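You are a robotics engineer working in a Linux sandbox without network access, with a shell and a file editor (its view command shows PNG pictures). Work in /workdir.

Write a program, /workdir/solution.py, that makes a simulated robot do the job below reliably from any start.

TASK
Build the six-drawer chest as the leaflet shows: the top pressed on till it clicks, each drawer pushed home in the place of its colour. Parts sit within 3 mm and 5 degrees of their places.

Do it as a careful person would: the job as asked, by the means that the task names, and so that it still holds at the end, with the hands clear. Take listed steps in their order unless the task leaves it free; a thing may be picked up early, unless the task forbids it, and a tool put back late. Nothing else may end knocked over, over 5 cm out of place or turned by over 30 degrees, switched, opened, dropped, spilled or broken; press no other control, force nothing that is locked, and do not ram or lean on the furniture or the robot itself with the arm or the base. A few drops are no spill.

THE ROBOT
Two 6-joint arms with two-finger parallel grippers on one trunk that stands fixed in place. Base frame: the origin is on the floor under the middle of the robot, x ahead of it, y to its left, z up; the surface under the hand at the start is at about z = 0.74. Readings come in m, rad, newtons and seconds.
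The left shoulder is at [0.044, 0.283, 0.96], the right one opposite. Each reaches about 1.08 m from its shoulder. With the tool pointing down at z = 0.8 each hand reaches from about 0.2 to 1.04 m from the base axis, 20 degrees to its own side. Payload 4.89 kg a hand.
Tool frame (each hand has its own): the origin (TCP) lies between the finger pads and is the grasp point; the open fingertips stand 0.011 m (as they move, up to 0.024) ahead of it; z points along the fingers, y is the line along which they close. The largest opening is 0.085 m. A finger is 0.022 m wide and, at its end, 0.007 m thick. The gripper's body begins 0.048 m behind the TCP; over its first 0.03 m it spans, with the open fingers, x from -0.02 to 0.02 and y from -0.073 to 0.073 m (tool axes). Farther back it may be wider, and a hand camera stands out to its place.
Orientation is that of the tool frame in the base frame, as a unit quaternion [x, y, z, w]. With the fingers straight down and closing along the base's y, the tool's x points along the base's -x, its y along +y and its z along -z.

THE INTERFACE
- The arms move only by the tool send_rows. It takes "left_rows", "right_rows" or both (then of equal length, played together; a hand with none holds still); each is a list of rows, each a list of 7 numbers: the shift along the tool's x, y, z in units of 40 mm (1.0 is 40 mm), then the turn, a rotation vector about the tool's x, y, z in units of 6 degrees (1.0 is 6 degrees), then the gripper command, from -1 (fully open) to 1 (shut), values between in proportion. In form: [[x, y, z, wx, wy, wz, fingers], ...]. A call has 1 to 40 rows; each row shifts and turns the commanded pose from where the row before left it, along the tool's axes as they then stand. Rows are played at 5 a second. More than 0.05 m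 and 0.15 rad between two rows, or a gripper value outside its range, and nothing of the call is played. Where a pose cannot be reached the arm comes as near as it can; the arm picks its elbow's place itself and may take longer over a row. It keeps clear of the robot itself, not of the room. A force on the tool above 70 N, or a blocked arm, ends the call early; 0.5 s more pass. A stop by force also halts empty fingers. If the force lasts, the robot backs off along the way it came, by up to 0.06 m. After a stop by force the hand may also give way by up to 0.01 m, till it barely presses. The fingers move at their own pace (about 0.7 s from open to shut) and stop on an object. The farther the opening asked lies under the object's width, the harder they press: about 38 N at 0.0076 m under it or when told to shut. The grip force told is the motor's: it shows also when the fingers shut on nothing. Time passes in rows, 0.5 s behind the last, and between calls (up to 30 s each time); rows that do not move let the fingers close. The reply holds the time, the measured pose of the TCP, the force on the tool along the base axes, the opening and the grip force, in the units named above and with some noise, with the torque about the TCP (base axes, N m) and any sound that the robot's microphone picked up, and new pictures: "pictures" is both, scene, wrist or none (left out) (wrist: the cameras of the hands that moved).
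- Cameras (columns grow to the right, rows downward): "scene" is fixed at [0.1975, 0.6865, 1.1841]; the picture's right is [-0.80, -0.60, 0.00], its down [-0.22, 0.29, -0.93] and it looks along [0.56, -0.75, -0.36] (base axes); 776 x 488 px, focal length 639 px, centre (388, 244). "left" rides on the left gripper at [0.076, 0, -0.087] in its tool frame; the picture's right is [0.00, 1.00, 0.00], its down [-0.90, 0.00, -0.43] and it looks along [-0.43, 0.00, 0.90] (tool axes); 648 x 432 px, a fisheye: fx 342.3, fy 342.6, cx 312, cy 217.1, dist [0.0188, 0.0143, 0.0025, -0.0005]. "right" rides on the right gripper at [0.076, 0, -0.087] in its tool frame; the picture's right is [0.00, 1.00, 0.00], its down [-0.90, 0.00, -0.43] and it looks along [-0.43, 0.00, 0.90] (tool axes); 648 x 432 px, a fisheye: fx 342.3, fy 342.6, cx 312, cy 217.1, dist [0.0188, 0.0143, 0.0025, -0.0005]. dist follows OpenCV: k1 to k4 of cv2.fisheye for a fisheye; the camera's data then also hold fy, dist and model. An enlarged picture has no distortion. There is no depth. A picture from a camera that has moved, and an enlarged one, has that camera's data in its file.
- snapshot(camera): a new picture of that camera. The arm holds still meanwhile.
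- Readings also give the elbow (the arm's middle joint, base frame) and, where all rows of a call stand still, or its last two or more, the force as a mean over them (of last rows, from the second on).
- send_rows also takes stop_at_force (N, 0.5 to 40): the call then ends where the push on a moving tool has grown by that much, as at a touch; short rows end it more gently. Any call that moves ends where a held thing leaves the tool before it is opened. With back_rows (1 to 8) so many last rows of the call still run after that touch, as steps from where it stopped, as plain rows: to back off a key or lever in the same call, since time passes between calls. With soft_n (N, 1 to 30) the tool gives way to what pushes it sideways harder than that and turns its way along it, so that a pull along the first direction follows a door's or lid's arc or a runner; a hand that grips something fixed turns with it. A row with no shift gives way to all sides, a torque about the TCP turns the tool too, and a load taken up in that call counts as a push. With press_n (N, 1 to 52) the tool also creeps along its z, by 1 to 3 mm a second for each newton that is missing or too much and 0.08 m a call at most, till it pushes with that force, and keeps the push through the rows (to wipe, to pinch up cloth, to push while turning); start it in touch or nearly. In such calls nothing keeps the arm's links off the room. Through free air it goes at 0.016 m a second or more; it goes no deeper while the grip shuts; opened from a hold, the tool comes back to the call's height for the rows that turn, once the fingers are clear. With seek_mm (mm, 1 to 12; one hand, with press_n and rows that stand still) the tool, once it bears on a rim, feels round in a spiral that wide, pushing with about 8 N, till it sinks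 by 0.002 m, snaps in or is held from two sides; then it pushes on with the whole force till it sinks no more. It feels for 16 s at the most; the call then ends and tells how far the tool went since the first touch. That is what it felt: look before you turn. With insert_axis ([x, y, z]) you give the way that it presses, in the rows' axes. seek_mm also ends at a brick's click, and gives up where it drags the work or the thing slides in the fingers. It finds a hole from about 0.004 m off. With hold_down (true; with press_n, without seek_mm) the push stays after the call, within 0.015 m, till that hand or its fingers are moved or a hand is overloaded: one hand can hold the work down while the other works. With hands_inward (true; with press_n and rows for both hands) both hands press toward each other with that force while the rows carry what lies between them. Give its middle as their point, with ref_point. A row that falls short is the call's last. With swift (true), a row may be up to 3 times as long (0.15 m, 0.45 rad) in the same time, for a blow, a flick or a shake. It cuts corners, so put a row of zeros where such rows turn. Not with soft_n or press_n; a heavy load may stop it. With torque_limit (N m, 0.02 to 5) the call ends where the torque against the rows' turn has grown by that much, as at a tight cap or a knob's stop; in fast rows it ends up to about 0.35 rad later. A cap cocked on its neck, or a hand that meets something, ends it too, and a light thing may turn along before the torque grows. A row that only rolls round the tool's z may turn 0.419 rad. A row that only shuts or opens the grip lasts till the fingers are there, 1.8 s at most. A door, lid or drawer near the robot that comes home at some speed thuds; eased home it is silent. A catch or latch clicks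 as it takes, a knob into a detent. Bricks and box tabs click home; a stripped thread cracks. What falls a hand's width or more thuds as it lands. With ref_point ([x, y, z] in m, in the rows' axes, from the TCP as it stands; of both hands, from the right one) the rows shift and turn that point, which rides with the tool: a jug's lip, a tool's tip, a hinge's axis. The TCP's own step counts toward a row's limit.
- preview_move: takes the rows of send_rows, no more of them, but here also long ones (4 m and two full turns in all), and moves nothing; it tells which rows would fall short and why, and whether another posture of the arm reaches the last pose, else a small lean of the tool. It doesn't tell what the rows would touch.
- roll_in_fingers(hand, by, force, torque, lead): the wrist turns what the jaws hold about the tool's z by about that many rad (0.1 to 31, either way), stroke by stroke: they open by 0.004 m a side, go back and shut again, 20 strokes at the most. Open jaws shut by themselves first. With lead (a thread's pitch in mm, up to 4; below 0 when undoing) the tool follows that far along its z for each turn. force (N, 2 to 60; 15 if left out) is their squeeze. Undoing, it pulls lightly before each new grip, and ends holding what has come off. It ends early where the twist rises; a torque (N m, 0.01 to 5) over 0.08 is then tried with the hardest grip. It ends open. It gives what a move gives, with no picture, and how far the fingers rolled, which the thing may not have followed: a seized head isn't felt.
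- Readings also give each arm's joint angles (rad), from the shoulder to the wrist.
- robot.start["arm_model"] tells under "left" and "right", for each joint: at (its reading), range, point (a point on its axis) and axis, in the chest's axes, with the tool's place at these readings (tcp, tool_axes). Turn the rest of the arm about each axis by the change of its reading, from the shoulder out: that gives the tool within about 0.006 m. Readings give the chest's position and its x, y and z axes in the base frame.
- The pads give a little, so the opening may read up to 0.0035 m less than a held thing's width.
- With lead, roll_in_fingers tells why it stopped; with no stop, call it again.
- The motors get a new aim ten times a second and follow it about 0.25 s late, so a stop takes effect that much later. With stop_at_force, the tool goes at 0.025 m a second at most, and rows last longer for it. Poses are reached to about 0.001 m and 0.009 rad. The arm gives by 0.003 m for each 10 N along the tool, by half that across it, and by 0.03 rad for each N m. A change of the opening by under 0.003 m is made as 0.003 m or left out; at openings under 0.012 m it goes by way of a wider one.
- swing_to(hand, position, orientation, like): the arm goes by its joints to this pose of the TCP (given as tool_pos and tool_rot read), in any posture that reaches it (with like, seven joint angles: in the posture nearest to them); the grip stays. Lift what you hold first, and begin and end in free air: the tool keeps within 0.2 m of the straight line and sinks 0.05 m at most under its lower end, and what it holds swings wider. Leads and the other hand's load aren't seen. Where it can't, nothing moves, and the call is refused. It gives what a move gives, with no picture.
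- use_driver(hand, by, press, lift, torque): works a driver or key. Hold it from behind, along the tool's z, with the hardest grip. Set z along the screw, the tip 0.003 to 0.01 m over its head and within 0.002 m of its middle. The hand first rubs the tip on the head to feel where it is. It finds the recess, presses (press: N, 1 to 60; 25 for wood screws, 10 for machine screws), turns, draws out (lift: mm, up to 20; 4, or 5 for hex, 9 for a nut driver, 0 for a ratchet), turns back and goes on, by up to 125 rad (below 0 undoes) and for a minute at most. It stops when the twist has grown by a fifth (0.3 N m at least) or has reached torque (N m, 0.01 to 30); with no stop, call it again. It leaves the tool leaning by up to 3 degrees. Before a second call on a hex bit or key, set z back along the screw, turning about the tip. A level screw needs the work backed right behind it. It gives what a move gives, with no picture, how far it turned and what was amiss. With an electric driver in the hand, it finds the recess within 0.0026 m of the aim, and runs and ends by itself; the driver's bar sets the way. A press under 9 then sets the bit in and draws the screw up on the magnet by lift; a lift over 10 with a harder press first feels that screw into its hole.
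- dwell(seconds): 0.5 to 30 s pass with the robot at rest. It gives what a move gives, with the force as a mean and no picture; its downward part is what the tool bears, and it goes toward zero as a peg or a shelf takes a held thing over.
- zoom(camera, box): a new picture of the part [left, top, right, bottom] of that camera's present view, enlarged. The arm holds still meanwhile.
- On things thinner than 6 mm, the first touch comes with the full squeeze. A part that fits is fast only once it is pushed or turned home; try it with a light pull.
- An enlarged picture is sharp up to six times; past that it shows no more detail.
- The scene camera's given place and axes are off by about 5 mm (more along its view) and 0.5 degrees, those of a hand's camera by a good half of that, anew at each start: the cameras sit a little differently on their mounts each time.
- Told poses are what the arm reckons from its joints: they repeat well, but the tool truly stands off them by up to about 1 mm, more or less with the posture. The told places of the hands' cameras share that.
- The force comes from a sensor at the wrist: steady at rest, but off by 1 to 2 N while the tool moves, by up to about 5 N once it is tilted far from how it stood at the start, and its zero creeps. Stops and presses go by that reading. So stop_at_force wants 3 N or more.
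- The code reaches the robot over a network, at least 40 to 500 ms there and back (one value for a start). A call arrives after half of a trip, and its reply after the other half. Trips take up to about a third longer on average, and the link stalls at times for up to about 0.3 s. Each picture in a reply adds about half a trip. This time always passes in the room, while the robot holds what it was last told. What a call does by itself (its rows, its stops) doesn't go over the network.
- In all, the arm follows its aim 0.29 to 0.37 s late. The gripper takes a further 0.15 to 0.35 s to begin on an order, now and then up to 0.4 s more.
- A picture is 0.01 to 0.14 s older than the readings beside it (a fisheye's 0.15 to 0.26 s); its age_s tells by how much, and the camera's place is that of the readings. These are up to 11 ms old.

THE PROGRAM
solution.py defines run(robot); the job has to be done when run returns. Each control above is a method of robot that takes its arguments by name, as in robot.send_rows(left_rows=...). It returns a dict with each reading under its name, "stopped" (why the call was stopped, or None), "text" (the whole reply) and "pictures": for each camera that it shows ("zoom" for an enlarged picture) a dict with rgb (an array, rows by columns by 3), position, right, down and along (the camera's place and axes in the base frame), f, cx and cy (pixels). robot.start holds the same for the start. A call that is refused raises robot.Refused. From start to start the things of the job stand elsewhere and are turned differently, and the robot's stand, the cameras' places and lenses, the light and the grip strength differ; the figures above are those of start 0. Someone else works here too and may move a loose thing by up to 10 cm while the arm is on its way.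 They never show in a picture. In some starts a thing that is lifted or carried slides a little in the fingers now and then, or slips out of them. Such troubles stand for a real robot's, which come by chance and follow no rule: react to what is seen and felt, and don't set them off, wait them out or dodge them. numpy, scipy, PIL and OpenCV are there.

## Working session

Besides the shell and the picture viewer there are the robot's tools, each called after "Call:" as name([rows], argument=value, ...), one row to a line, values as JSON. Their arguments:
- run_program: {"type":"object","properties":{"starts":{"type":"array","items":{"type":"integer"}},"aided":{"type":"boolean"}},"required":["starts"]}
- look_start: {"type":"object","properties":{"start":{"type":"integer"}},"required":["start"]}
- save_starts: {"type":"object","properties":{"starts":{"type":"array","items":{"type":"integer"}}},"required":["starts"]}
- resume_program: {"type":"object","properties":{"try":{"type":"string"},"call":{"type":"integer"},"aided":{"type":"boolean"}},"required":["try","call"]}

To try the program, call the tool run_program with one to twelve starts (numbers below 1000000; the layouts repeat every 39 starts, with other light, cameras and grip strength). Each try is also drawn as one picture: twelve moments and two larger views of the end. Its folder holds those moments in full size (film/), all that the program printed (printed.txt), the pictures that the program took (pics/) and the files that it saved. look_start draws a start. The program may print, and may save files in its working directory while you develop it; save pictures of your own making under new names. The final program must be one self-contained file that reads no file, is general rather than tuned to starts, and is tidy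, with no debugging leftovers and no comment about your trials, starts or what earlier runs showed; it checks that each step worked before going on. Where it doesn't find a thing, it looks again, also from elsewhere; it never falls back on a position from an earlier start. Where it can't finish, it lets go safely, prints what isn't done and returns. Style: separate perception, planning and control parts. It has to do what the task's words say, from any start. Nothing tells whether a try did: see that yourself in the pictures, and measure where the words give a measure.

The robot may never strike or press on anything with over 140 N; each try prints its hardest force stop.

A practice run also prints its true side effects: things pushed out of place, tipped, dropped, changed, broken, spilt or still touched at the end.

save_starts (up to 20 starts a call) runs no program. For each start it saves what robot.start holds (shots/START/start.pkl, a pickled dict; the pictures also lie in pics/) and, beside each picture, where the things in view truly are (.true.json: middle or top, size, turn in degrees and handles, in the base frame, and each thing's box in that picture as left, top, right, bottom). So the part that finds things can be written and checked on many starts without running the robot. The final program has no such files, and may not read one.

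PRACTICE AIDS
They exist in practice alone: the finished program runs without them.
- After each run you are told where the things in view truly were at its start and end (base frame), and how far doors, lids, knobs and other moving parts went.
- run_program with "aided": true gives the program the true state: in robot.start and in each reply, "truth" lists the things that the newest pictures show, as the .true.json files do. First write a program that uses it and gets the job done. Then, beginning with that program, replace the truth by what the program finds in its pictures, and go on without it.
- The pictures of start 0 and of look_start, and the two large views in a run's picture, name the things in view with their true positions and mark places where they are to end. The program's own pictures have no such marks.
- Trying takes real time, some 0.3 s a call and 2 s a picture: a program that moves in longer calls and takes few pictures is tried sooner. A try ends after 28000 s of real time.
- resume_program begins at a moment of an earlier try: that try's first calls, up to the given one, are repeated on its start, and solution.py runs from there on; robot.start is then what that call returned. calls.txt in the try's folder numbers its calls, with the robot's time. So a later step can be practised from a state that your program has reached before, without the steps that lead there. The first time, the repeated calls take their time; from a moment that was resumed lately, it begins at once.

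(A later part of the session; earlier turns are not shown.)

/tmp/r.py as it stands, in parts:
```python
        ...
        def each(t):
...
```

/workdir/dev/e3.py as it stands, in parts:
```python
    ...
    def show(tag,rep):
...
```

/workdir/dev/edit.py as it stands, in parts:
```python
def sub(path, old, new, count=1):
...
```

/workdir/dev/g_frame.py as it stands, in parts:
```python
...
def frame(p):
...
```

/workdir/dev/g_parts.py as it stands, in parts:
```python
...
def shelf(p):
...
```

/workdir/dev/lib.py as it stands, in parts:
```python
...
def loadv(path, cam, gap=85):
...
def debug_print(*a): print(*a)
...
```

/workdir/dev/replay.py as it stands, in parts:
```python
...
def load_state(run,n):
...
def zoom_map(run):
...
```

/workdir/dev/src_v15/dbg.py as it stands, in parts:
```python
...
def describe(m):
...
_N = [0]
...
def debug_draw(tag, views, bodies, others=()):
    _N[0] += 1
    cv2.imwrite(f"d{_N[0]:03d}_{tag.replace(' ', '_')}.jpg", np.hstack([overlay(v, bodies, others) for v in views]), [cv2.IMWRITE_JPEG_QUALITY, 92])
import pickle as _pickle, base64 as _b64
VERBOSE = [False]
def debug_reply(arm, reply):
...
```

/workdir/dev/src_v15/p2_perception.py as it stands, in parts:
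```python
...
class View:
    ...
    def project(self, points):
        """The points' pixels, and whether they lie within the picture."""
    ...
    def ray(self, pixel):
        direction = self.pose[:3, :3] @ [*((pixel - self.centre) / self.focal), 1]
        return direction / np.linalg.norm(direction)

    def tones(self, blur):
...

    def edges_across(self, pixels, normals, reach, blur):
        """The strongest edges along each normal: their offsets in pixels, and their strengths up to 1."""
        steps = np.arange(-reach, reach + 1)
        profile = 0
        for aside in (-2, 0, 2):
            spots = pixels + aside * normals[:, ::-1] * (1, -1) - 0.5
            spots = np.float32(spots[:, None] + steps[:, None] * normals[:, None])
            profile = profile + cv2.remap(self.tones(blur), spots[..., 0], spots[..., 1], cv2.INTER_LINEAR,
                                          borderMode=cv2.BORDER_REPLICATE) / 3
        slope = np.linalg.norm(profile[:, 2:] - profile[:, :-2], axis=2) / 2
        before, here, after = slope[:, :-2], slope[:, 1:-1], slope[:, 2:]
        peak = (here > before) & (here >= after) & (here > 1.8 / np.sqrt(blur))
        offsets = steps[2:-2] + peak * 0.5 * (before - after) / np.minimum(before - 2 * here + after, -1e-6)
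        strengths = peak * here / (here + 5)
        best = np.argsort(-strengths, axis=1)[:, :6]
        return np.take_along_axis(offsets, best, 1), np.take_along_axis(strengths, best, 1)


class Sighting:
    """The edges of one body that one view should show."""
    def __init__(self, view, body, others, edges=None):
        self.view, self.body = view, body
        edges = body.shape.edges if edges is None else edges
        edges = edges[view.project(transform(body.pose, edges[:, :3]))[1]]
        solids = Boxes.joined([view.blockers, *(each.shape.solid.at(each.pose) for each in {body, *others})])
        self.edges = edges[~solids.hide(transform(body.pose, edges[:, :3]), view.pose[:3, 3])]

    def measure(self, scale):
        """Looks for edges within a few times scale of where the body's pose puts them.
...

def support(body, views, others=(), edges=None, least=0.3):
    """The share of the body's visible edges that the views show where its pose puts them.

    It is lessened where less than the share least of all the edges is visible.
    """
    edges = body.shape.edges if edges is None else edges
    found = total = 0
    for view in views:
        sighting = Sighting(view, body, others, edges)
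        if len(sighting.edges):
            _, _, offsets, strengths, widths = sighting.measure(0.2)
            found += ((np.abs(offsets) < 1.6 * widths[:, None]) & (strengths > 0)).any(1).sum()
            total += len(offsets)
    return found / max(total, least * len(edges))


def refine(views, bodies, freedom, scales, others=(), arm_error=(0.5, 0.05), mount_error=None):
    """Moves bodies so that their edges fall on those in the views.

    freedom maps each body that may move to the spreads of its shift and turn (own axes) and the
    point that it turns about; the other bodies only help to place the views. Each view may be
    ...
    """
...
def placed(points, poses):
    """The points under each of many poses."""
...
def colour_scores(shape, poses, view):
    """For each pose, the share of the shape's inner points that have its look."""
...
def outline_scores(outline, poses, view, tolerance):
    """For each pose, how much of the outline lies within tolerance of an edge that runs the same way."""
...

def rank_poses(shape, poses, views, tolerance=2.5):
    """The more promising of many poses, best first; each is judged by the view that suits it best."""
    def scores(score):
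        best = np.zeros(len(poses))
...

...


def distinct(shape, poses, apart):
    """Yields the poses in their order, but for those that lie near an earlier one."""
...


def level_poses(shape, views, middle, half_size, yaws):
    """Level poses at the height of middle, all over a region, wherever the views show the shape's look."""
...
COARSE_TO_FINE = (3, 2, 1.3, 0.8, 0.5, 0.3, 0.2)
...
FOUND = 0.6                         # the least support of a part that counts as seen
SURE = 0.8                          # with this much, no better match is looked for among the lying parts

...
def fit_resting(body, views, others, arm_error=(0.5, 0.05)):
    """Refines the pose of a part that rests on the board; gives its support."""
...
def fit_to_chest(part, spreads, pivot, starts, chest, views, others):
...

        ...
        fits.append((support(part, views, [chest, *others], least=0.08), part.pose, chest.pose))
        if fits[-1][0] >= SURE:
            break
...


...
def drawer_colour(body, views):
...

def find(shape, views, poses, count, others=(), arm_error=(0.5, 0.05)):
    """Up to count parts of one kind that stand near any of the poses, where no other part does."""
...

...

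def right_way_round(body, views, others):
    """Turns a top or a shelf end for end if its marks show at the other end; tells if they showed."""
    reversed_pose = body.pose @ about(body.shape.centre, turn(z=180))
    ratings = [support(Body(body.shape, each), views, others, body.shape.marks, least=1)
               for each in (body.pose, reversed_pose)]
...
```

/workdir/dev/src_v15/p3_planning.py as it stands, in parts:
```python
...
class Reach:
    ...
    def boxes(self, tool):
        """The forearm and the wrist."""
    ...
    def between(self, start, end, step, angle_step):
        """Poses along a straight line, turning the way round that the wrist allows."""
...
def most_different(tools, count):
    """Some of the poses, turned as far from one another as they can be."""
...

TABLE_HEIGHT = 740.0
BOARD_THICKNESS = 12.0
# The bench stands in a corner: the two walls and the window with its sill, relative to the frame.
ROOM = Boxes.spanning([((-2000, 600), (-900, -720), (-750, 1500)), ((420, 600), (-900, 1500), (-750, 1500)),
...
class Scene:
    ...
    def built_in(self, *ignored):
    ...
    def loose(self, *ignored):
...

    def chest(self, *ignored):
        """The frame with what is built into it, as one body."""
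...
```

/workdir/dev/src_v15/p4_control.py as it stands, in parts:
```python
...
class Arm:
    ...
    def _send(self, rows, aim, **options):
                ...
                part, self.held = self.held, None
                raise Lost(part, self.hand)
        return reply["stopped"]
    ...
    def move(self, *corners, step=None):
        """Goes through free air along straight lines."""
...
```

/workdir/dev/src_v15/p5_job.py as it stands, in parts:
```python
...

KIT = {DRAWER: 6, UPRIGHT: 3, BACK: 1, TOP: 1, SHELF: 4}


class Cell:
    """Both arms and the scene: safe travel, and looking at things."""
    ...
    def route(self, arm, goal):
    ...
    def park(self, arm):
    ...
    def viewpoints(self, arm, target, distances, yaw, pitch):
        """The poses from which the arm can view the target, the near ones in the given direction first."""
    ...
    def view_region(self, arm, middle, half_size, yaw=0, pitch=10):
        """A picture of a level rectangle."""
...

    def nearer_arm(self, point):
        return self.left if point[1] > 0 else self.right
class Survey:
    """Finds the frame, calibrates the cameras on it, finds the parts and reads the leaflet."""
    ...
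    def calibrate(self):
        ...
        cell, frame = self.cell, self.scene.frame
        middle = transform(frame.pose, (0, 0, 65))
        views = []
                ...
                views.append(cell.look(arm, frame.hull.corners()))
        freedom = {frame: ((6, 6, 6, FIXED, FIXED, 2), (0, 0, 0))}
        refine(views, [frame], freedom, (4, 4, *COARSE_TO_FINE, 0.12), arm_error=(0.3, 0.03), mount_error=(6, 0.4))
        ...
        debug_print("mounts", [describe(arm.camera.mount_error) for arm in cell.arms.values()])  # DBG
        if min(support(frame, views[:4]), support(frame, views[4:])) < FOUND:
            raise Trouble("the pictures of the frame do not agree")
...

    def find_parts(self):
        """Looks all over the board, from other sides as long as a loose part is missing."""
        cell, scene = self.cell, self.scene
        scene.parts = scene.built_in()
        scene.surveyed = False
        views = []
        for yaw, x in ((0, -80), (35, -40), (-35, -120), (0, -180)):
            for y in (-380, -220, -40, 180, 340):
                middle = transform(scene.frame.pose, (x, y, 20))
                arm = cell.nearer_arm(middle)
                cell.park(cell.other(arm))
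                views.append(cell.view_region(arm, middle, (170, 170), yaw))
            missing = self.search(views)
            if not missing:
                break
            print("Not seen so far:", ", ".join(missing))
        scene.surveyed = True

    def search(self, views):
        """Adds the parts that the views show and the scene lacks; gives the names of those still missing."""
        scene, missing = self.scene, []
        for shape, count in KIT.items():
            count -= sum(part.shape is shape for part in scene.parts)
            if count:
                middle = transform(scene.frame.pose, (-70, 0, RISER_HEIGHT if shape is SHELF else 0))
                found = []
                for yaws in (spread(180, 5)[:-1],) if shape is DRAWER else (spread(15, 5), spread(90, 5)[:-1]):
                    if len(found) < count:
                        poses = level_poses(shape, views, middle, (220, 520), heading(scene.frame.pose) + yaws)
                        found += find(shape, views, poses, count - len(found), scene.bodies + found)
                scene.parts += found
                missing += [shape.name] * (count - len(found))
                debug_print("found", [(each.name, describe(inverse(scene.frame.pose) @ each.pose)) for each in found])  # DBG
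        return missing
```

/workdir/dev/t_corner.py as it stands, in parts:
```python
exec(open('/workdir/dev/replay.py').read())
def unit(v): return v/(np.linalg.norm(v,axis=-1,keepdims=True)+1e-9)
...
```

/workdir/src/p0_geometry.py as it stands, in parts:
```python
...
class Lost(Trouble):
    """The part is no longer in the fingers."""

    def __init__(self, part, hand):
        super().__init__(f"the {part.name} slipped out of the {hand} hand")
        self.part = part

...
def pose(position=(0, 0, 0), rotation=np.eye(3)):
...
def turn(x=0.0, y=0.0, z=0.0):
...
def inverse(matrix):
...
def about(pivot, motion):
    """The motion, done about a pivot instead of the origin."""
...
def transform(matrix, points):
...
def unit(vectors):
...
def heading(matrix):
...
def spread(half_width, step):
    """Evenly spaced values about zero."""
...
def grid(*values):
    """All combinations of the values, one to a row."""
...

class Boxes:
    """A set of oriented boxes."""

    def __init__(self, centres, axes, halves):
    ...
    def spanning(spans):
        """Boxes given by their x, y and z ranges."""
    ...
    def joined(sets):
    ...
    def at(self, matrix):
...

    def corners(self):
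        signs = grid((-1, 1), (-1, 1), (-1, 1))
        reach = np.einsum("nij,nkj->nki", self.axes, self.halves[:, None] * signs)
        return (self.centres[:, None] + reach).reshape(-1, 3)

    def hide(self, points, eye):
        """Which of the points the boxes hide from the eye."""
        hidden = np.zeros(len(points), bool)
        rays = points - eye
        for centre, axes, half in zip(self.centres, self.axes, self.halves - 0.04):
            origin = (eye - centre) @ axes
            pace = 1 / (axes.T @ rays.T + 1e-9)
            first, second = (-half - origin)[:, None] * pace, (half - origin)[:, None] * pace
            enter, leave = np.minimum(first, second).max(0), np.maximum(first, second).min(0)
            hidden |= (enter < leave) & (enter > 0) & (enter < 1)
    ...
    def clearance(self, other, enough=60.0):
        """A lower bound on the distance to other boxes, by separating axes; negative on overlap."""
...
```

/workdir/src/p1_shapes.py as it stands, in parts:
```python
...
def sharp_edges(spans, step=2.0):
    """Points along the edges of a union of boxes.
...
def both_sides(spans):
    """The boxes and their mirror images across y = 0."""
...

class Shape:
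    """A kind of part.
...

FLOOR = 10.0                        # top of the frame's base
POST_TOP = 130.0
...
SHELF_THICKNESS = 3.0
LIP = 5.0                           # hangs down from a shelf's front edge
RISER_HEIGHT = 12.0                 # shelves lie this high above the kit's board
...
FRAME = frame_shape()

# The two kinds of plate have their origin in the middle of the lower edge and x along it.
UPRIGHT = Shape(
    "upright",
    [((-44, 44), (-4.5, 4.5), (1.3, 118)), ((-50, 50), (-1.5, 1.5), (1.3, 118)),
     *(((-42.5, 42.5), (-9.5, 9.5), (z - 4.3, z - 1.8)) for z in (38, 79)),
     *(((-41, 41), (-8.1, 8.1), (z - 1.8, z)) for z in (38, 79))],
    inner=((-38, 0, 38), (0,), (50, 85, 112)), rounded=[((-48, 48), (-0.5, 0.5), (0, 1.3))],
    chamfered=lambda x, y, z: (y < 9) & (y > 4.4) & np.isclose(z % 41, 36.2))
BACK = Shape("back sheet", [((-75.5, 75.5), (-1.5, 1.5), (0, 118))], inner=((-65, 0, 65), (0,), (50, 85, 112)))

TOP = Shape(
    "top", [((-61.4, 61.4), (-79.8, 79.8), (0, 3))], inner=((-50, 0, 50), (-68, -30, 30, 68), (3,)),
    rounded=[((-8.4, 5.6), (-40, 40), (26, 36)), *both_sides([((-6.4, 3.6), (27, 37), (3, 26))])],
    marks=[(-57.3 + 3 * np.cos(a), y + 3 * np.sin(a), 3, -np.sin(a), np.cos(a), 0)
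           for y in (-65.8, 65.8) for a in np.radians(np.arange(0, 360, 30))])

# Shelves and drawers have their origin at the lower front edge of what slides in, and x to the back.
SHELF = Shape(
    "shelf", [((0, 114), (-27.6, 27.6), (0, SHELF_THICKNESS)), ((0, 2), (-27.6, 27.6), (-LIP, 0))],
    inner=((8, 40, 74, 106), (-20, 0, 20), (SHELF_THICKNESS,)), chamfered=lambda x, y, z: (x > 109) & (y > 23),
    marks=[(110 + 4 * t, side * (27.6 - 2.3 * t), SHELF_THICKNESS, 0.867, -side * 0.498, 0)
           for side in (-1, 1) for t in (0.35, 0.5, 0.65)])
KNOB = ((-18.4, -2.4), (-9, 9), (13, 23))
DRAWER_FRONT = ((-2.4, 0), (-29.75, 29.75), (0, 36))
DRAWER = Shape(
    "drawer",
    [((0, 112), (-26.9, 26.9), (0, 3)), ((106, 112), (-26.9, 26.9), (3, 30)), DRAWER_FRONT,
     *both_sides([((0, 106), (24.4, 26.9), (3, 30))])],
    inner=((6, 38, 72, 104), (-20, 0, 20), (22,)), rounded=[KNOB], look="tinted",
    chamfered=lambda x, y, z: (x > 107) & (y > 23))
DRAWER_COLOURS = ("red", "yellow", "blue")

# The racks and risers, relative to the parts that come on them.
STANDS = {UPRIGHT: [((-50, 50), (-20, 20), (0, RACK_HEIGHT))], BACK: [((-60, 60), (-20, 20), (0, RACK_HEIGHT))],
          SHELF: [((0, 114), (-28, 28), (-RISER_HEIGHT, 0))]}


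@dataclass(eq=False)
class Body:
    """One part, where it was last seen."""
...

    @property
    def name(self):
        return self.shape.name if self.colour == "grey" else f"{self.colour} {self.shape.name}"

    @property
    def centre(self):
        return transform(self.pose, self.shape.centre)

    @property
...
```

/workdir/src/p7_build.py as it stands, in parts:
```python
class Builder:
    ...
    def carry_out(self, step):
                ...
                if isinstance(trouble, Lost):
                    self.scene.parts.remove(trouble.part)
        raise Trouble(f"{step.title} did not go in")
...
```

View /workdir/start0/pics/000_scene.png

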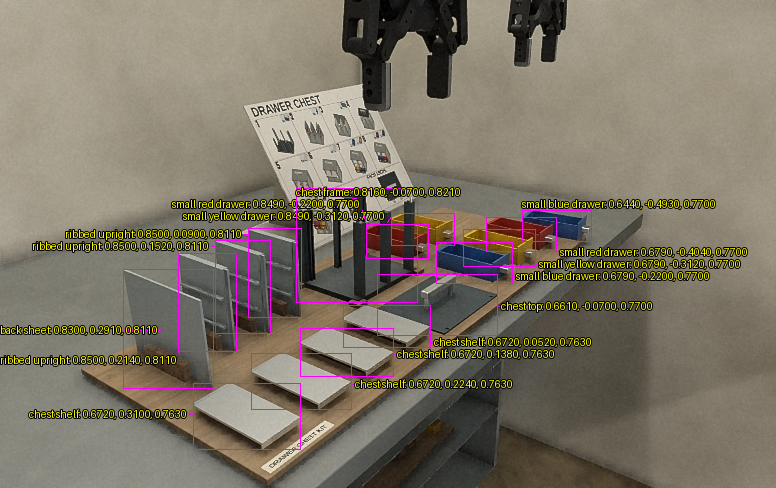

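```bash
cd /workdir; python3 - <<'E'
exec(open('dev/edit.py').read())
sub('/workdir/dev/replay.py',"    cams={}\n","    sc.leaflet=Boxes(*st['leaflet']); cams={}\n")
# ---- geometry
sub('p0_geometry.py','''    def hide(self, points, eye):''','''    def distances(self, points):
        """A lower bound on how far each point lies outside all the boxes."""
        local = np.einsum("mij,nmi->nmj", self.axes, points[:, None] - self.centres)
        return (np.abs(local) - self.halves).max(2).min(1)

    def hide(self, points, eye):''')
# ---- shapes
between('p1_shapes.py','class Shape:','FLOOR = 10.0','''def corner_frames(boxes):
    """A pose at each corner of the boxes' larger faces, with x and y along the two edges."""
    frames = []
    for centre, half, signs in ((*box, signs) for box in zip(boxes.centres, boxes.halves) for signs in CORNER_SIGNS):
        for first, second in itertools.permutations(-np.diag(signs)[half > 14], 2):
            frames.append(pose(centre + signs * half, np.array([first, second, np.cross(first, second)]).T))
    return np.array(frames)


class Shape:
    """A kind of part.

    spans are its sharp-edged boxes and rounded those whose edges show less exactly in a picture;
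    chamfered tells which points of the edges a chamfer takes away; hull stands for it in clearance
    checks; inner points lie in one plane and have its look, grey or tinted, from any side; marks
    are points and directions of edges that only one of its two ends has; pinches are boxes that
    the fingers can squeeze, each along one axis; half a turn about a symmetric axis changes nothing.
    """

    def __init__(self, name, spans, inner, rounded=(), hull=None, marks=(), chamfered=None, look="grey",
                 pinches=(), symmetric=()):
        self.name, self.look, self.pinches = name, look, pinches
        self.solid = Boxes.spanning([*spans, *rounded])
        self.hull = Boxes.spanning(hull) if hull else self.solid
        self.inner = grid(*inner)
        self.centre = self.inner.mean(0)
        self.normal = 1.0 * (np.ptp(self.inner, axis=0) == 0)
        self.marks = np.array(marks, float).reshape(-1, 6)
        edges = sharp_edges(spans)
        if chamfered:
            edges = edges[~chamfered(edges[:, 0], np.abs(edges[:, 1]), edges[:, 2])]
        self.edges = np.vstack([edges[:, :6], self.marks])
        self.all_edges = np.vstack([self.edges, sharp_edges(rounded)[:, :6]]) if rounded else self.edges
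        convex = edges[edges[:, 12] > 0]
        self.outline = convex[np.random.default_rng(0).permutation(len(convex))[:240]]
        self.corners = corner_frames(self.hull)
        self.half_turns = [about(self.hull.centres[0], turn(*180 * axis)) for axis in np.eye(3)]
        self.symmetries = [np.eye(4), *(self.half_turns[axis] for axis in symmetric)]


''')
sub('p0_geometry.py','''class Boxes:
    """A set of oriented boxes."""
''','''CORNER_SIGNS = grid((-1, 1), (-1, 1), (-1, 1))


class Boxes:
    """A set of oriented boxes."""
''')
sub('p0_geometry.py','''        signs = grid((-1, 1), (-1, 1), (-1, 1))
        reach = np.einsum("nij,nkj->nki", self.axes, self.halves[:, None] * signs)''','''        reach = np.einsum("nij,nkj->nki", self.axes, self.halves[:, None] * CORNER_SIGNS)''')
between('p1_shapes.py','# The two kinds of plate','DRAWER_COLOURS','''# The two kinds of plate have their origin in the middle of the lower edge and x along it.
UPRIGHT_BODY = ((-44, 44), (-4.5, 4.5), (1.3, 118))
UPRIGHT = Shape(
    "upright",
    [UPRIGHT_BODY, ((-50, 50), (-1.5, 1.5), (1.3, 118)),
     *(((-42.5, 42.5), (-9.5, 9.5), (z - 4.3, z - 1.8)) for z in (38, 79)),
     *(((-41, 41), (-8.1, 8.1), (z - 1.8, z)) for z in (38, 79))],
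    inner=((-38, 0, 38), (0,), (50, 85, 112)), rounded=[((-48, 48), (-0.5, 0.5), (0, 1.3))],
    chamfered=lambda x, y, z: (y < 9) & (y > 4.4) & np.isclose(z % 41, 36.2), symmetric=[2],
    pinches=[(UPRIGHT_BODY, 1), (((-41, 41), (-9.5, 9.5), (33.7, 79)), 2)])
BACK_SHEET = ((-75.5, 75.5), (-1.5, 1.5), (0, 118))
BACK = Shape("back sheet", [BACK_SHEET], inner=((-65, 0, 65), (0,), (50, 85, 112)),
             pinches=[(BACK_SHEET, 1)], symmetric=[0, 1, 2])

TOP_PLATE, HANDLE = ((-61.4, 61.4), (-79.8, 79.8), (0, 3)), ((-8.4, 5.6), (-40, 40), (26, 36))
TOP = Shape(
    "top", [TOP_PLATE], inner=((-50, 0, 50), (-68, -30, 30, 68), (3,)),
    rounded=[HANDLE, *both_sides([((-6.4, 3.6), (27, 37), (3, 26))])], pinches=[(HANDLE, 0), (TOP_PLATE, 2)],
    marks=[(-57.3 + 3 * np.cos(a), y + 3 * np.sin(a), z, -np.sin(a), np.cos(a), 0)
           for y in (-65.8, 65.8) for z in (0, 3) for a in np.radians(np.arange(0, 360, 30))])

# Shelves and drawers have their origin at the lower front edge of what slides in, and x to the back.
SHELF_PLATE = ((0, 114), (-27.6, 27.6), (0, SHELF_THICKNESS))
SHELF = Shape(
    "shelf", [SHELF_PLATE, ((0, 2), (-27.6, 27.6), (-LIP, 0))], pinches=[(SHELF_PLATE, 1), (SHELF_PLATE, 2)],
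    inner=((8, 40, 74, 106), (-20, 0, 20), (SHELF_THICKNESS,)), chamfered=lambda x, y, z: (x > 109) & (y > 23),
    marks=[(110 + 4 * t, side * (27.6 - 2.3 * t), z, 0.867, -side * 0.498, 0)
           for side in (-1, 1) for z in (0, SHELF_THICKNESS) for t in (0.35, 0.5, 0.65)])
KNOB = ((-18.4, -2.4), (-9, 9), (13, 23))
DRAWER_BODY, DRAWER_FRONT = ((0, 112), (-26.9, 26.9), (0, 30)), ((-2.4, 0), (-29.75, 29.75), (0, 36))
DRAWER_BACK, DRAWER_SIDES = ((106, 112), (-26.9, 26.9), (3, 30)), both_sides([((0, 106), (24.4, 26.9), (3, 30))])
DRAWER = Shape(
    "drawer", [((0, 112), (-26.9, 26.9), (0, 3)), DRAWER_BACK, DRAWER_FRONT, *DRAWER_SIDES],
    inner=((6, 38, 72, 104), (-20, 0, 20), (22,)), rounded=[KNOB], hull=[DRAWER_BODY, DRAWER_FRONT, KNOB],
    look="tinted", chamfered=lambda x, y, z: (x > 107) & (y > 23),
    pinches=[(DRAWER_BODY, 1), (DRAWER_BODY, 2), *((side, 1) for side in DRAWER_SIDES)])
''')
sub('p1_shapes.py','''    @property
    def hull(self):
        return self.shape.hull.at(self.pose)
''','''    @property
    def hull(self):
        return self.shape.hull.at(self.pose)

    @property
    def solid(self):
        return self.shape.solid.at(self.pose)
''')
# ---- perception
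sub('p2_perception.py',"*(each.shape.solid.at(each.pose) for each in {body, *others})","*(each.solid for each in {body, *others})")
sub('p2_perception.py','''    def edges_across(self''','''    def corners(self):
        """Where two straight edges meet: the ray to each such corner, and the normals of the planes through its edges."""
        tones = np.uint8(np.clip(self.tones(0.6) - 70, 0, 255))
        found = [cv2.createLineSegmentDetector().detect(tones[..., channel].copy())[0] for channel in (0, 2)]
        ends = np.vstack([np.zeros((0, 1, 4)), *(each for each in found if each is not None)]).reshape(-1, 2, 2) + 0.5
        ends = ends[np.linalg.norm(ends[:, 1] - ends[:, 0], axis=1) > 18]
        ends = np.vstack([ends, ends[:, ::-1]])
        along = unit(ends[:, 1] - ends[:, 0])
        meeting = np.linalg.norm(ends[:, None, 0] - ends[:, 0], axis=2) < 13
        pairs = np.argwhere(meeting & (along @ (along[:, ::-1] * (1, -1)).T > 0.3))
        planes = unit(np.cross(self.ray(ends[:, 0]), self.ray(ends[:, 1])))[pairs]
        return unit(np.cross(planes[:, 0], planes[:, 1])), planes

    def edges_across(self''')
sub('p2_perception.py','''        direction = self.pose[:3, :3] @ [*((pixel - self.centre) / self.focal), 1]
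        return direction / np.linalg.norm(direction)
''','''        return unit(np.insert((pixel - self.centre) / self.focal, 2, 1, axis=-1) @ self.pose[:3, :3].T)
''')
between('p2_perception.py','def support(','def refine(','''def count_edges(body, views, others, edges, scale):
    """How many edge points of a body the views show where its pose puts them, and how many they should show."""
    found = total = 0
    for view in views:
        sighting = Sighting(view, body, others, edges)
        if len(sighting.edges):
            _, _, offsets, strengths, widths = sighting.measure(scale)
            found += ((np.abs(offsets) < 1.6 * widths[:, None]) & (strengths > 0)).any(1).sum()
            total += len(offsets)
    return found, total


def support(body, views, others=(), edges=None, least=0.3):
    """The share of the body's visible edges that the views bear out.

    It is lessened where less than the share least of all the edges is visible.
    """
    edges = body.shape.edges if edges is None else edges
    found, total = count_edges(body, views, others, edges, 0.2)
    return found / max(total, least * len(edges))


''')
sub('p2_perception.py',"body.shape.marks, least=1)","body.shape.marks, least=0.5)")
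between('p2_perception.py','def rank_poses(','def distinct(','''def rank_poses(shape, poses, views, by_all=False):
    """The more promising of many poses, best first.

    Each is judged by the view that suits it best, or by all that face it; then two at least must.
    """
    def scores(score):
        table = np.zeros((len(views), len(poses)))
        for view, row in zip(views, table):
            shown = np.flatnonzero(view.project(placed(shape.centre[None], poses)[:, 0])[1])
            if by_all:
                shown = shown[faces(view, shape, poses[shown])]
            for batch in np.array_split(shown, len(shown) // 2000 + 1):
                row[batch] = score(poses[batch], view) + 1e-6
        return table.sum(0) / np.maximum((table > 0).sum(0), 2) if by_all else table.max(0)

    poses = poses[scores(lambda batch, view: colour_scores(shape, batch, view)) >= 0.6]
    for points in (24, 200):
        order = np.argsort(-scores(lambda batch, view: outline_scores(shape.outline[:points], batch, view, 2.5)))
        poses = poses[order[:6000]]
    return poses


def faces(view, shape, poses):
    """For each pose, whether the view has most of the shape in it, and not edge-on."""
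    points = placed(shape.inner, poses)
    slant = (unit(points.mean(1) - view.pose[:3, 3]) * (poses[:, :3, :3] @ shape.normal)).sum(1)
    return (view.project(points)[1].mean(1) > 0.6) & (np.abs(slant) > 0.2)


''')
between('p2_perception.py','def find(shape','def right_way_round','''def find(shape, views, poses, count, others=(), likely=(), arm_error=(0.5, 0.05)):
    """Up to count parts of one kind that rest at the likely poses or near any of the others, where no other part does."""
    def outside(body):
        low, high = body.shape.inner.min(0)[:2] - 20, body.shape.inner.max(0)[:2] + 20
        centres = transform(inverse(body.pose), placed(shape.centre[None], poses)[:, 0])[:, :2]
        return poses[((centres < low) | (centres > high)).any(1)]

    for other in others:
        poses = outside(other)
    poses, found = np.array([*likely, *rank_poses(shape, poses, views)]), []
    for _ in range(count + len(likely) + 6):
        if len(found) == count or not len(poses):
            break
        guesses = [Body(shape, poses[0])]
        if shape is DRAWER:
            guesses += [Body(shape, poses[0] @ about(shape.centre + (x, 0, 0), turn(z=180))) for x in (-1.5, 1)]
        fits = [fit_resting(guess, views, others, arm_error) for guess in guesses]
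        body = guesses[np.argmax(fits)]
        debug_print("  candidate", body.name, describe(body.pose), np.round(fits, 2))  # DBG
        ends = placed(shape.inner[[0, -1]], poses)
        poses = poses[np.linalg.norm(ends - ends[0], axis=2).max(1) > 12]
        if max(fits) >= (SURE if shape in (DRAWER, SHELF, TOP) else FOUND) and stands_free(body, [*others, *found]):
            identify(body, views, others)
            found.append(body)
            poses = outside(body)
    return found


def stands_free(body, others):
    """Whether a body takes up no space that others do."""
    return body.solid.clearance(Boxes.joined(other.solid for other in others)) > -2.5


def identify(body, views, others):
    """Tells a drawer's colour, and the front of a top or a shelf."""
    if body.shape is DRAWER:
        body.colour = drawer_colour(body, views)
    elif len(body.shape.marks):
        right_way_round(body, views, others)


def space_corners(views):
    """A pose at each right-angled corner that the views agree on, with x and y along its edges."""
    frames, corners = [np.zeros((0, 4, 4))], {view: view.corners() for view in views}
    for first, second in itertools.permutations(views, 2):
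        (rays, planes), (other_rays, other_planes) = corners[first], corners[second]
        base = second.pose[:3, 3] - first.pose[:3, 3]
        if not 40 < np.linalg.norm(base) < 450:
            continue
        mine, theirs = np.nonzero(np.abs(unit(np.cross(rays, base)) @ other_rays.T) < 0.004)
        rays, planes, other_rays, other_planes = rays[mine], planes[mine], other_rays[theirs], other_planes[theirs]
        across = np.cross(rays, other_rays)
        depths = (np.cross(base, other_rays) * across).sum(1) / ((across ** 2).sum(1) + 1e-9)
        # The edge whose two planes cross more steeply fixes the other one, which is square to it.
        crossed = np.cross(planes, other_planes)
        steepness = np.linalg.norm(crossed, axis=2, keepdims=True)
        edges = unit(np.where(steepness > steepness[:, ::-1], crossed, np.cross(crossed[:, ::-1], planes)))
        edges *= np.sign((np.cross(rays[:, None], edges) * planes).sum(2, keepdims=True))
        agreement = (unit(np.cross(other_rays[:, None], edges)) * other_planes).sum(2).min(1)
        good = (depths > 150) & (depths < 750) & (steepness.max((1, 2)) > 0.1) & (agreement > np.cos(np.radians(3)))
        frames.append([pose(first.pose[:3, 3] + depth * ray, np.array([*pair, np.cross(*pair)]).T)
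                       for depth, ray, pair in zip(depths[good], rays[good], edges[good])] or frames[0])
    frames = np.concatenate(frames)
    cells = np.rint(frames[:, :3] * (8, 8, 0, 1 / 3)).reshape(-1, 12)
    _, firsts, votes = np.unique(cells, axis=0, return_index=True, return_counts=True)
    return frames[firsts[votes > 1]]


def fit_fallen(body, views, others):
    """Refines the pose of a part that may lie anyhow; gives its support, which needs its length and its width."""
    views = [view for view in views if faces(view, body.shape, body.pose[None])[0]]
    if len(views) < 2:
        return 0.0
    refine(views, [body], {body: ((6,) * 6, body.shape.centre)}, COARSE_TO_FINE, others)
    edges = body.shape.edges
    return np.sqrt(np.prod([support(body, views, others, edges[edges[:, 3 + axis] > 0.999], least=0.6)
                            for axis in np.flatnonzero(body.shape.normal == 0)]))


def fallen_candidates(shape, views, corners, others):
    """What may be a fallen part with one of the corners; each is given with its support."""
    poses = (corners[:, None] @ np.linalg.inv(shape.corners)).reshape(-1, 4, 4)
    poses = rank_poses(shape, poses[placed(shape.inner, poses)[..., 2].min(1) > TABLE_HEIGHT - 3], views, by_all=True)
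    for _ in range(6):
        if len(poses):
            body = Body(shape, poses[0])
            rating = fit_fallen(body, views, others)
            debug_print("  fallen?", body.name, describe(body.pose), round(rating, 2), stands_free(body, others))  # DBG
            if rating > FOUND - 0.15 and stands_free(body, others):
                yield rating, body
            middles, normals = placed(shape.hull.centres[:1], poses)[:, 0], poses[:, :3, :3] @ shape.normal
            poses = poses[(np.linalg.norm(middles - middles[0], axis=1) > 10) | (np.abs(normals @ normals[0]) < 0.97)]


def right_way_up(body, views, others):
    """Fits a fallen part, whose outline is much the same four ways round; gives its support."""
    def evidence(guess):
        rating = fit_fallen(guess, views, others)
        found, total = count_edges(guess, views, others, shape.all_edges, 0.4)
        debug_print("  way up", describe(guess.pose), round(rating, 2), found, total - found)  # DBG
        return 2 * found - total, rating, guess.pose

    shape = body.shape
    fit_fallen(body, views, others)
    guesses = [Body(shape, body.pose @ motion) for motion in (np.eye(4), *shape.half_turns)]
    _, rating, best = max(map(evidence, guesses), key=lambda each: each[0])
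    body.pose = max((best @ motion for motion in shape.symmetries), key=lambda each: each[0, 0] + 2 * each[2, 2])
    identify(body, views, others)
    return rating


''')
sub('p2_perception.py','''SURE = 0.8                          # with this much, no better match is looked for among the lying parts''','''SURE = 0.75                         # the least of a lying part, whose few edges are matched more easily''')
sub('p2_perception.py','if fits[-1][0] >= SURE:','if fits[-1][0] >= 0.8:')
s=open('src/p3_planning.py').read()
s=s.replace("TABLE_HEIGHT = 740.0\nBOARD_THICKNESS = 12.0\n",""); open('src/p3_planning.py','w').write(s)
sub('p1_shapes.py','FLOOR = 10.0  ','TABLE_HEIGHT = 740.0\nBOARD_THICKNESS = 12.0\nFLOOR = 10.0  ')
E
python3 -c "
exec(open('/workdir/dev/lib.py').read())
for s in (UPRIGHT,BACK,TOP,SHELF,DRAWER,FRAME): print(s.name,len(s.corners),len(s.edges),len(s.all_edges),s.normal)"
```

```text
upright 32 1216 1408 [0. 1. 0.]
back sheet 16 540 540 [0. 1. 0.]
top 16 612 988 [0. 0. 1.]
shelf 16 396 396 [0. 0. 1.]
drawer 64 791 875 [0. 0. 1.]
frame 16 4848 5328 [0. 0. 1.]
```

```bash
cd /workdir; python3 - <<'E'
exec(open('dev/edit.py').read())
between('p2_perception.py','def find(shape','def stands_free','''def find(shape, views, poses, count, others=(), likely=(), arm_error=(0.5, 0.05)):
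    """Up to count parts of one kind that rest at the likely poses or near any of the others, where no other part does."""
    def outside(body):
        return poses[body.hull.distances(placed(shape.centre[None], poses)[:, 0]) > 7]

    for other in others:
        poses = outside(other)
    poses, found = np.array([*likely, *rank_poses(shape, poses, views)]), []
    for _ in range(count + len(likely) + 6):
        if len(found) == count or not len(poses):
            break
        guesses = [Body(shape, poses[0])]
        if shape is DRAWER:
            guesses += [Body(shape, poses[0] @ about(shape.centre + (x, 0, 0), turn(z=180))) for x in (-1.5, 1)]
        fits = [fit_resting(guess, views, others, arm_error) for guess in guesses]
        body = guesses[np.argmax(fits)]
        debug_print("  candidate", body.name, describe(body.pose), np.round(fits, 2))  # DBG
        ends = placed(shape.inner[[0, -1]], poses)
        poses = poses[np.linalg.norm(ends - ends[0], axis=2).max(1) > 12]
        if max(fits) >= (SURE if shape in (DRAWER, SHELF, TOP) else FOUND) and stands_free(body, [*others, *found]):
            identify(body, views, others)
            found.append(body)
            poses = outside(body)
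    return found


''')
sub('p5_job.py','''    def nearer_arm(''','''    def views_around(self, arm, middle, points, count):
        """Pictures of the points from up to count sides that differ as much as they can."""
        self.park(self.other(arm))
        tools = most_different(list(self.viewpoints(arm, middle, [360, 440], 0, 0)), count)
        views = []
        for tool in sorted(tools, key=lambda each: arm.side * heading(each @ turn(y=180))):
            corners = self.route(arm, tool)
            if corners:
                arm.move(*corners)
                views.append(self.look(arm, points))
        return views

    def nearer_arm(''')
between('p5_job.py','''        middle = transform(frame.pose, (0, 0, 65))''','''        freedom = {frame''','''        middle, corners = transform(frame.pose, (0, 0, 65)), frame.hull.corners()
        by_arm = [cell.views_around(arm, middle, corners, 4) for arm in (cell.right, cell.left)]
        views = [*by_arm[0], *by_arm[1]]
''')
sub('p5_job.py','if min(support(frame, views[:4]), support(frame, views[4:])) < FOUND:','if any(len(each) < 3 or support(frame, each) < FOUND for each in by_arm):')
between('p5_job.py','    def find_parts(',None,'''    def find_parts(self):
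        """Looks all over the board, and from other sides as long as a loose part is missing."""
        cell, scene = self.cell, self.scene
        remembered, scene.parts = scene.loose(), scene.built_in()
        scene.surveyed = False
        views = []
        for sweep, (yaw, x) in enumerate(((0, -80), (0, 90), (35, -40), (-35, -120), (-35, 90))):
            for y in (-380, -220, -40, 180, 340)[::-1 if sweep % 2 else 1]:
                middle = transform(scene.frame.pose, (x, y, 20))
                arm = cell.nearer_arm(middle)
                cell.park(cell.other(arm))
                views.append(cell.view_region(arm, middle, (170, 170), yaw))
            self.find_resting(views[-5:], remembered)
            while sweep and scene.missing() and self.find_fallen(views):
                self.find_resting(views[:5], remembered)
            if not scene.missing():
                break
        else:
            print("Not seen:", ", ".join(shape.name for shape in scene.missing()))
        scene.surveyed = True

    def find_resting(self, views, remembered):
        """Adds the missing parts that are where they were, or that rest level on the board or on their stands."""
        scene = self.scene
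        for shape in KIT:
            likely = [part.pose for part in remembered if part.shape is shape and stands_free(part, scene.bodies)]
            middle = transform(scene.frame.pose, (-70, 0, RISER_HEIGHT if shape is SHELF else 0))
            racks_known = remembered and shape in (UPRIGHT, BACK)
            for yaws in (spread(180, 5)[:-1],) if shape is DRAWER else (spread(15, 5), spread(90, 5)[:-1]):
                count = scene.missing().count(shape)
                if count:
                    poses = level_poses(shape, [] if racks_known else views, middle, (220, 520), heading(middle) + yaws)
                    found = find(shape, views, poses, count, scene.bodies, likely)
                    scene.parts, likely = scene.parts + found, []
                    debug_print("found", [(each.name, describe(inverse(scene.frame.pose) @ each.pose)) for each in found])  # DBG

    def find_fallen(self, views):
        """Adds one missing part that lies anyhow, after a look at it from all sides; tells whether there was one."""
        cell, scene = self.cell, self.scene
        corners = space_corners(views)
        corners = corners[Boxes.joined([scene.leaflet, *(body.hull for body in scene.bodies)]).distances(corners[:, :3, 3]) > 2]
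        candidates = [each for shape in KIT if shape in scene.missing()
                      for each in fallen_candidates(shape, views, corners, scene.bodies)]
        for _, part in sorted(candidates, key=lambda each: -each[0])[:2]:
            points = (part.hull.corners()[:, None] + 12 * CORNER_SIGNS).reshape(-1, 3)
            close = [view for arm in cell.arms.values() for view in cell.views_around(arm, part.centre, points, 3)]
            views += close
            rating = right_way_up(part, close, scene.bodies)
            debug_print("fallen", part.name, round(rating, 2), describe(inverse(scene.frame.pose) @ part.pose), len(close))  # DBG
            debug_draw("fallen " + part.name, close, [part], scene.bodies)  # DBG
            if rating >= FOUND and stands_free(part, scene.bodies):
                scene.parts.append(part)
                return True
        return False
''')
sub('p5_job.py','heading(middle) + yaws','yaws')
sub('p5_job.py','''KIT = {DRAWER: 6, UPRIGHT: 3, BACK: 1, TOP: 1, SHELF: 4}


''','')
sub('p1_shapes.py','''
# The racks and risers''','''KIT = {DRAWER: 6, UPRIGHT: 3, BACK: 1, TOP: 1, SHELF: 4}

# The racks and risers''')
sub('p3_planning.py','''    def chest(self''','''    def missing(self):
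        """The kind of each part whose place is not known."""
        return [shape for shape, count in KIT.items() for _ in range(count - sum(part.shape is shape for part in self.parts))]

    def chest(self''')
sub('p7_build.py','''                    self.scene.parts.remove(trouble.part)''','''                    trouble.part.pose = trouble.taken_from''')
sub('p0_geometry.py','''    def __init__(self, part, hand):
        super().__init__(f"the {part.name} slipped out of the {hand} hand")
        self.part = part''','''    def __init__(self, part, hand, taken_from):
        super().__init__(f"the {part.name} slipped out of the {hand} hand")
        self.part, self.taken_from = part, taken_from''')
sub('p4_control.py','raise Lost(part, self.hand)','raise Lost(part, self.hand, self.taken_from)')
sub('dbg.py','''    _N[0] += 1
''','''    _N[0] += 1
    if not views: return
    for v in views: v.rgb = v.rgb if v.rgb.shape[0] == 648 else cv2.copyMakeBorder(v.rgb, 0, 648 - v.rgb.shape[0], 0, 0, 0)
''')
sub('dbg.py','''    for v in views: v.rgb = v.rgb if v.rgb.shape[0] == 648 else cv2.copyMakeBorder(v.rgb, 0, 648 - v.rgb.shape[0], 0, 0, 0)
''','')
E
cat > dev/t_first.py <<'E'
"""the level search of the first survey, on the saved views of finished runs"""
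exec(open('/workdir/dev/replay.py').read())
debug_print=lambda *a:None
for run in sys.argv[1:]:
    k=min(int(f[-8:-4]) for f in glob.glob(f'/workdir/runs/{run}/state_*.pkl')); sc,cams,st,bodies=load_state(run,k)
    zs=zoom_map(run); z=[f for c,f in zs.items() if c<=k][-5:]
    views=[loadv(f,cams['left' if sc.frame.pose[1,3]+y>0 else 'right']) for f,y in zip(z,(-380,-220,-40,180,340))]
    old=sc.parts; out=[]
    class C_: scene=sc
    for rem in ([],old):
        sc.parts=[]; t=time.time(); Survey(C_).find_resting(views,rem)
        d=[min(np.abs(p.hull.corners()-q.hull.corners()).max() for q in old if q.shape is p.shape and q.colour==p.colour) for p in sc.parts]
        out+=[len(sc.parts),round(max(d),1),round(time.time()-t)]
    print(run,*out,flush=True)
E
(python3 dev/t_first.py 015_start{1,3,4,5,6,7,8,9} > /tmp/a.txt 2>&1 & python3 dev/t_first.py 015_start{10,11,12,13} 017_start{0,14,15,16} 016_start2 > /tmp/b.txt 2>&1; wait); cat /tmp/a.txt /tmp/b.txt
```

```text
015_start1 15 0.0 27 15 0.3 15
015_start3 15 86.0 22 15 86.0 14
015_start4 15 0.0 25 15 0.4 17
015_start5 15 0.0 22 15 0.5 14
015_start6 15 181.9 22 15 0.3 14
015_start7 15 0.0 22 15 0.3 13
015_start8 15 0.1 25 15 0.4 17
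015_start9 15 0.0 27 15 0.5 19
015_start10 15 0.0 28 15 0.6 14
015_start11 15 0.0 23 15 0.4 14
015_start12 15 0.1 21 15 0.4 14
015_start13 15 0.0 24 15 0.3 15
017_start0 15 0.1 21 15 0.4 13
017_start14 14 0.1 24 14 0.4 18
017_start15 15 2.7 28 15 0.2 19
017_start16 15 0.1 31 15 0.4 19
016_start2 15 0.0 25 15 0.3 13
```

```bash
cd /workdir; sed -i 's/^debug_print=lambda \*a:None/if len(sys.argv)>2: debug_print=lambda *a:None/' dev/t_first.py; for r in 015_start3 015_start6 017_start14 017_start15; do echo == $r; python3 dev/t_first.py $r 2>&1 | head -32 | grep -v "upright\|back sheet" | cut -c1-150 | awk '/^found/{n++} n<5' | grep -v "^found" ; grep -m30 "candidate shelf\|candidate drawer" runs/$r/log.txt | head -0; done; grep "found" runs/015_start3/log.txt | head -5 | cut -c1-400
```

```text
== 015_start3
  candidate drawer (705.38 -328.56 754.14 | -0.00 -0.00 -96.20) [0.85 0.72 0.73]
  candidate drawer (853.05 -169.59 753.51 | -0.00 -0.00 0.02) [0.87 0.64 0.64]
  candidate drawer (852.75 -261.66 753.87 | -0.00 -0.00 0.04) [0.95 0.75 0.75]
  candidate drawer (895.63 -338.82 753.71 | -0.00 -0.00 -57.28) [0.83 0.66 0.67]
  candidate drawer (651.59 -256.70 753.69 | 0.00 -0.00 0.05) [0.93 0.74 0.72]
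  candidate drawer (683.41 -169.64 753.93 | 0.00 -0.00 0.04) [0.89 0.68 0.68]
  candidate top (712.16 -19.70 753.94 | -0.00 -0.00 -0.07) [0.98]
  marks top [0.62 0.  ]
  candidate shelf (666.21 188.04 764.21 | 0.00 -0.00 0.04) [0.99]
  marks shelf [1. 0.]
  candidate shelf (665.95 360.28 764.74 | 0.00 -0.00 0.01) [0.95]
  marks shelf [1. 0.]
  candidate shelf (847.94 169.73 764.78 | -0.00 -0.00 -0.35) [0.75]
  candidate shelf (666.11 102.19 764.76 | 0.00 -0.00 0.00) [0.98]
  marks shelf [1. 0.]
  candidate shelf (666.13 274.30 764.34 | -0.00 -0.00 0.03) [0.99]
  marks shelf [1. 0.]
  candidate drawer (852.65 -261.63 754.07 | -0.00 -0.00 0.04) [0.95 0.75 0.75]
  candidate drawer (651.58 -256.70 753.78 | 0.00 -0.00 0.06) [0.93 0.74 0.74]
  candidate drawer (683.39 -169.64 754.10 | 0.00 -0.00 0.04) [0.89 0.69 0.7 ]
== 015_start6
  candidate drawer (833.42 -462.91 752.29 | 0.00 -0.00 136.57) [0.84 0.68 0.68]
  candidate drawer (632.24 -262.54 752.96 | -0.00 -0.00 -0.00) [0.95 0.72 0.75]
  candidate drawer (780.53 -257.80 753.34 | -0.00 -0.00 2.26) [0.92 0.71 0.71]
  candidate drawer (801.97 -170.51 752.78 | -0.00 -0.00 0.02) [0.87 0.62 0.63]
  candidate drawer (632.35 -170.64 753.22 | 0.00 -0.00 0.06) [0.89 0.71 0.71]
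  candidate drawer (622.39 -427.70 753.10 | 0.00 0.00 62.12) [0.91 0.79 0.79]
  candidate top (661.84 -20.61 753.06 | -0.00 -0.00 0.06) [0.97]
  marks top [0.58 0.  ]
  candidate shelf (616.16 187.20 763.93 | -0.00 -0.00 0.08) [0.99]
  marks shelf [1. 0.]
  candidate shelf (615.94 359.18 764.04 | 0.00 -0.00 0.05) [0.91]
  marks shelf [1. 0.]
  candidate shelf (797.50 171.91 764.54 | -0.00 -0.00 -1.17) [0.79]
  marks shelf [0.67 0.27]
  candidate shelf (616.08 273.30 763.85 | -0.00 -0.00 0.03) [0.99]
  marks shelf [1. 0.]
  candidate drawer (632.23 -262.52 753.09 | -0.00 -0.00 -0.00) [0.95 0.72 0.73]
  candidate drawer (780.41 -257.78 753.64 | -0.00 -0.00 2.26) [0.92 0.71 0.71]
== 017_start14
  candidate drawer (719.06 -434.85 753.20 | 0.00 -0.00 -177.64) [0.84 0.68 0.7 ]
  candidate drawer (631.76 -220.65 753.55 | 0.00 0.00 -0.06) [0.88 0.69 0.69]
  candidate drawer (801.09 -312.82 753.00 | -0.00 -0.00 -0.02) [0.92 0.69 0.69]
  candidate drawer (694.12 -357.79 753.83 | -0.00 0.00 179.82) [0.82 0.69 0.67]
  candidate drawer (801.49 -220.83 752.76 | -0.00 -0.00 -0.12) [0.83 0.6  0.6 ]
  candidate drawer (884.36 -492.58 752.31 | -0.00 0.00 102.12) [0.74 0.62 0.62]
  candidate drawer (884.35 -492.56 752.32 | -0.00 0.00 102.12) [0.62 0.74 0.74]
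  candidate drawer (865.35 -496.41 752.19 | 0.00 -0.00 100.75) [0.38 0.33 0.33]
  candidate drawer (787.78 325.75 751.96 | 0.00 0.00 -0.78) [0.27 0.3  0.29]
  candidate drawer (865.30 -496.43 752.23 | 0.00 0.00 100.76) [0.33 0.38 0.38]
  candidate drawer (875.26 -449.69 752.10 | -0.00 -0.00 101.97) [0.34 0.46 0.47]
  candidate drawer (792.07 183.42 752.84 | 0.00 -0.00 -11.09) [0.35 0.35 0.35]
  candidate top (660.84 -70.80 753.68 | -0.00 -0.00 -0.04) [0.97]
  marks top [0.52 0.02]
  candidate shelf (615.17 137.32 764.44 | 0.00 -0.00 -0.02) [0.99]
  marks shelf [1. 0.]
  candidate shelf (615.24 309.26 764.68 | 0.00 -0.00 -0.09) [0.88]
  marks shelf [1. 0.]
  candidate shelf (615.30 223.46 764.38 | -0.00 -0.00 -0.08) [0.98]
  marks shelf [1. 0.]
  candidate shelf (796.37 121.23 764.97 | -0.00 0.00 -0.91) [0.74]
  candidate shelf (614.92 51.14 764.72 | 0.00 -0.00 -0.10) [0.98]
== 017_start15
  candidate drawer (881.35 -457.01 753.37 | 0.00 -0.00 163.82) [0.91 0.77 0.77]
  candidate drawer (851.59 -354.41 753.63 | 0.00 -0.00 0.05) [0.9  0.67 0.67]
  candidate drawer (682.42 -262.56 753.72 | 0.00 -0.00 0.01) [0.95 0.75 0.75]
  candidate drawer (944.43 -267.54 753.35 | 0.00 0.00 174.22) [0.91 0.75 0.75]
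  candidate drawer (851.85 -170.72 753.77 | -0.00 -0.00 0.02) [0.89 0.63 0.63]
  candidate drawer (682.55 -170.79 753.87 | 0.00 -0.00 0.01) [0.89 0.68 0.68]
  candidate top (678.86 -37.72 753.68 | 0.00 -0.00 -5.48) [0.92]
  marks top [0.06 0.65]
  candidate shelf (665.85 187.55 765.36 | 0.00 -0.00 0.08) [0.99]
  marks shelf [1. 0.]
  candidate shelf (665.58 359.36 765.48 | 0.00 -0.00 0.02) [0.89]
  marks shelf [1. 0.]
  candidate shelf (847.84 168.92 764.68 | -0.00 -0.00 -0.12) [0.7]
  candidate shelf (665.70 273.55 765.43 | -0.00 -0.00 0.05) [0.98]
  marks shelf [1. 0.]
  candidate shelf (665.66 101.47 765.16 | -0.00 -0.00 0.01) [0.98]
  marks shelf [1. 0.]
  candidate drawer (682.41 -262.56 753.83 | 0.00 -0.00 0.01) [0.95 0.75 0.75]
[ 138] found [('yellow drawer', '(-14.30 -241.68 0.64 | -0.00 0.00 0.02)'), ('yellow drawer', '(-215.45 -236.65 0.45 | -0.00 0.00 0.03)'), ('blue drawer', '(-183.60 -149.60 0.69 | -0.00 0.00 0.02)'), ('red drawer', '(-13.96 -149.62 0.27 | -0.00 0.00 0.00)'), ('red drawer', '(-161.68 -308.53 0.89 | -0.00 -0.00 -96.22)'), ('blue drawer', '(28.56 -318.86 0.47 | -0.00 -0.00 -57.30)')]
[ 144] found [('upright', '(34.30 284.47 -0.65 | 0.09 -0.02 -0.01)'), ('upright', '(34.27 222.36 -0.60 | 0.06 -0.06 0.15)'), ('upright', '(34.36 160.40 -0.44 | 0.05 -0.17 -0.03)')]
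[ 148] found [('back sheet', '(13.83 360.27 -0.42 | -1.04 0.05 0.05)')]
[ 150] found [('top', '(-154.80 0.33 0.70 | -0.00 0.00 -0.09)')]
[ 152] found [('shelf', '(-200.68 208.08 10.97 | -0.00 0.00 0.02)'), ('shelf', '(-200.80 122.23 11.53 | -0.00 0.00 -0.02)'), ('shelf', '(-200.88 380.32 11.50 | -0.00 0.00 -0.01)'), ('shelf', '(-19.25 192.44 12.12 | -0.00 0.00 -0.80)')]
```

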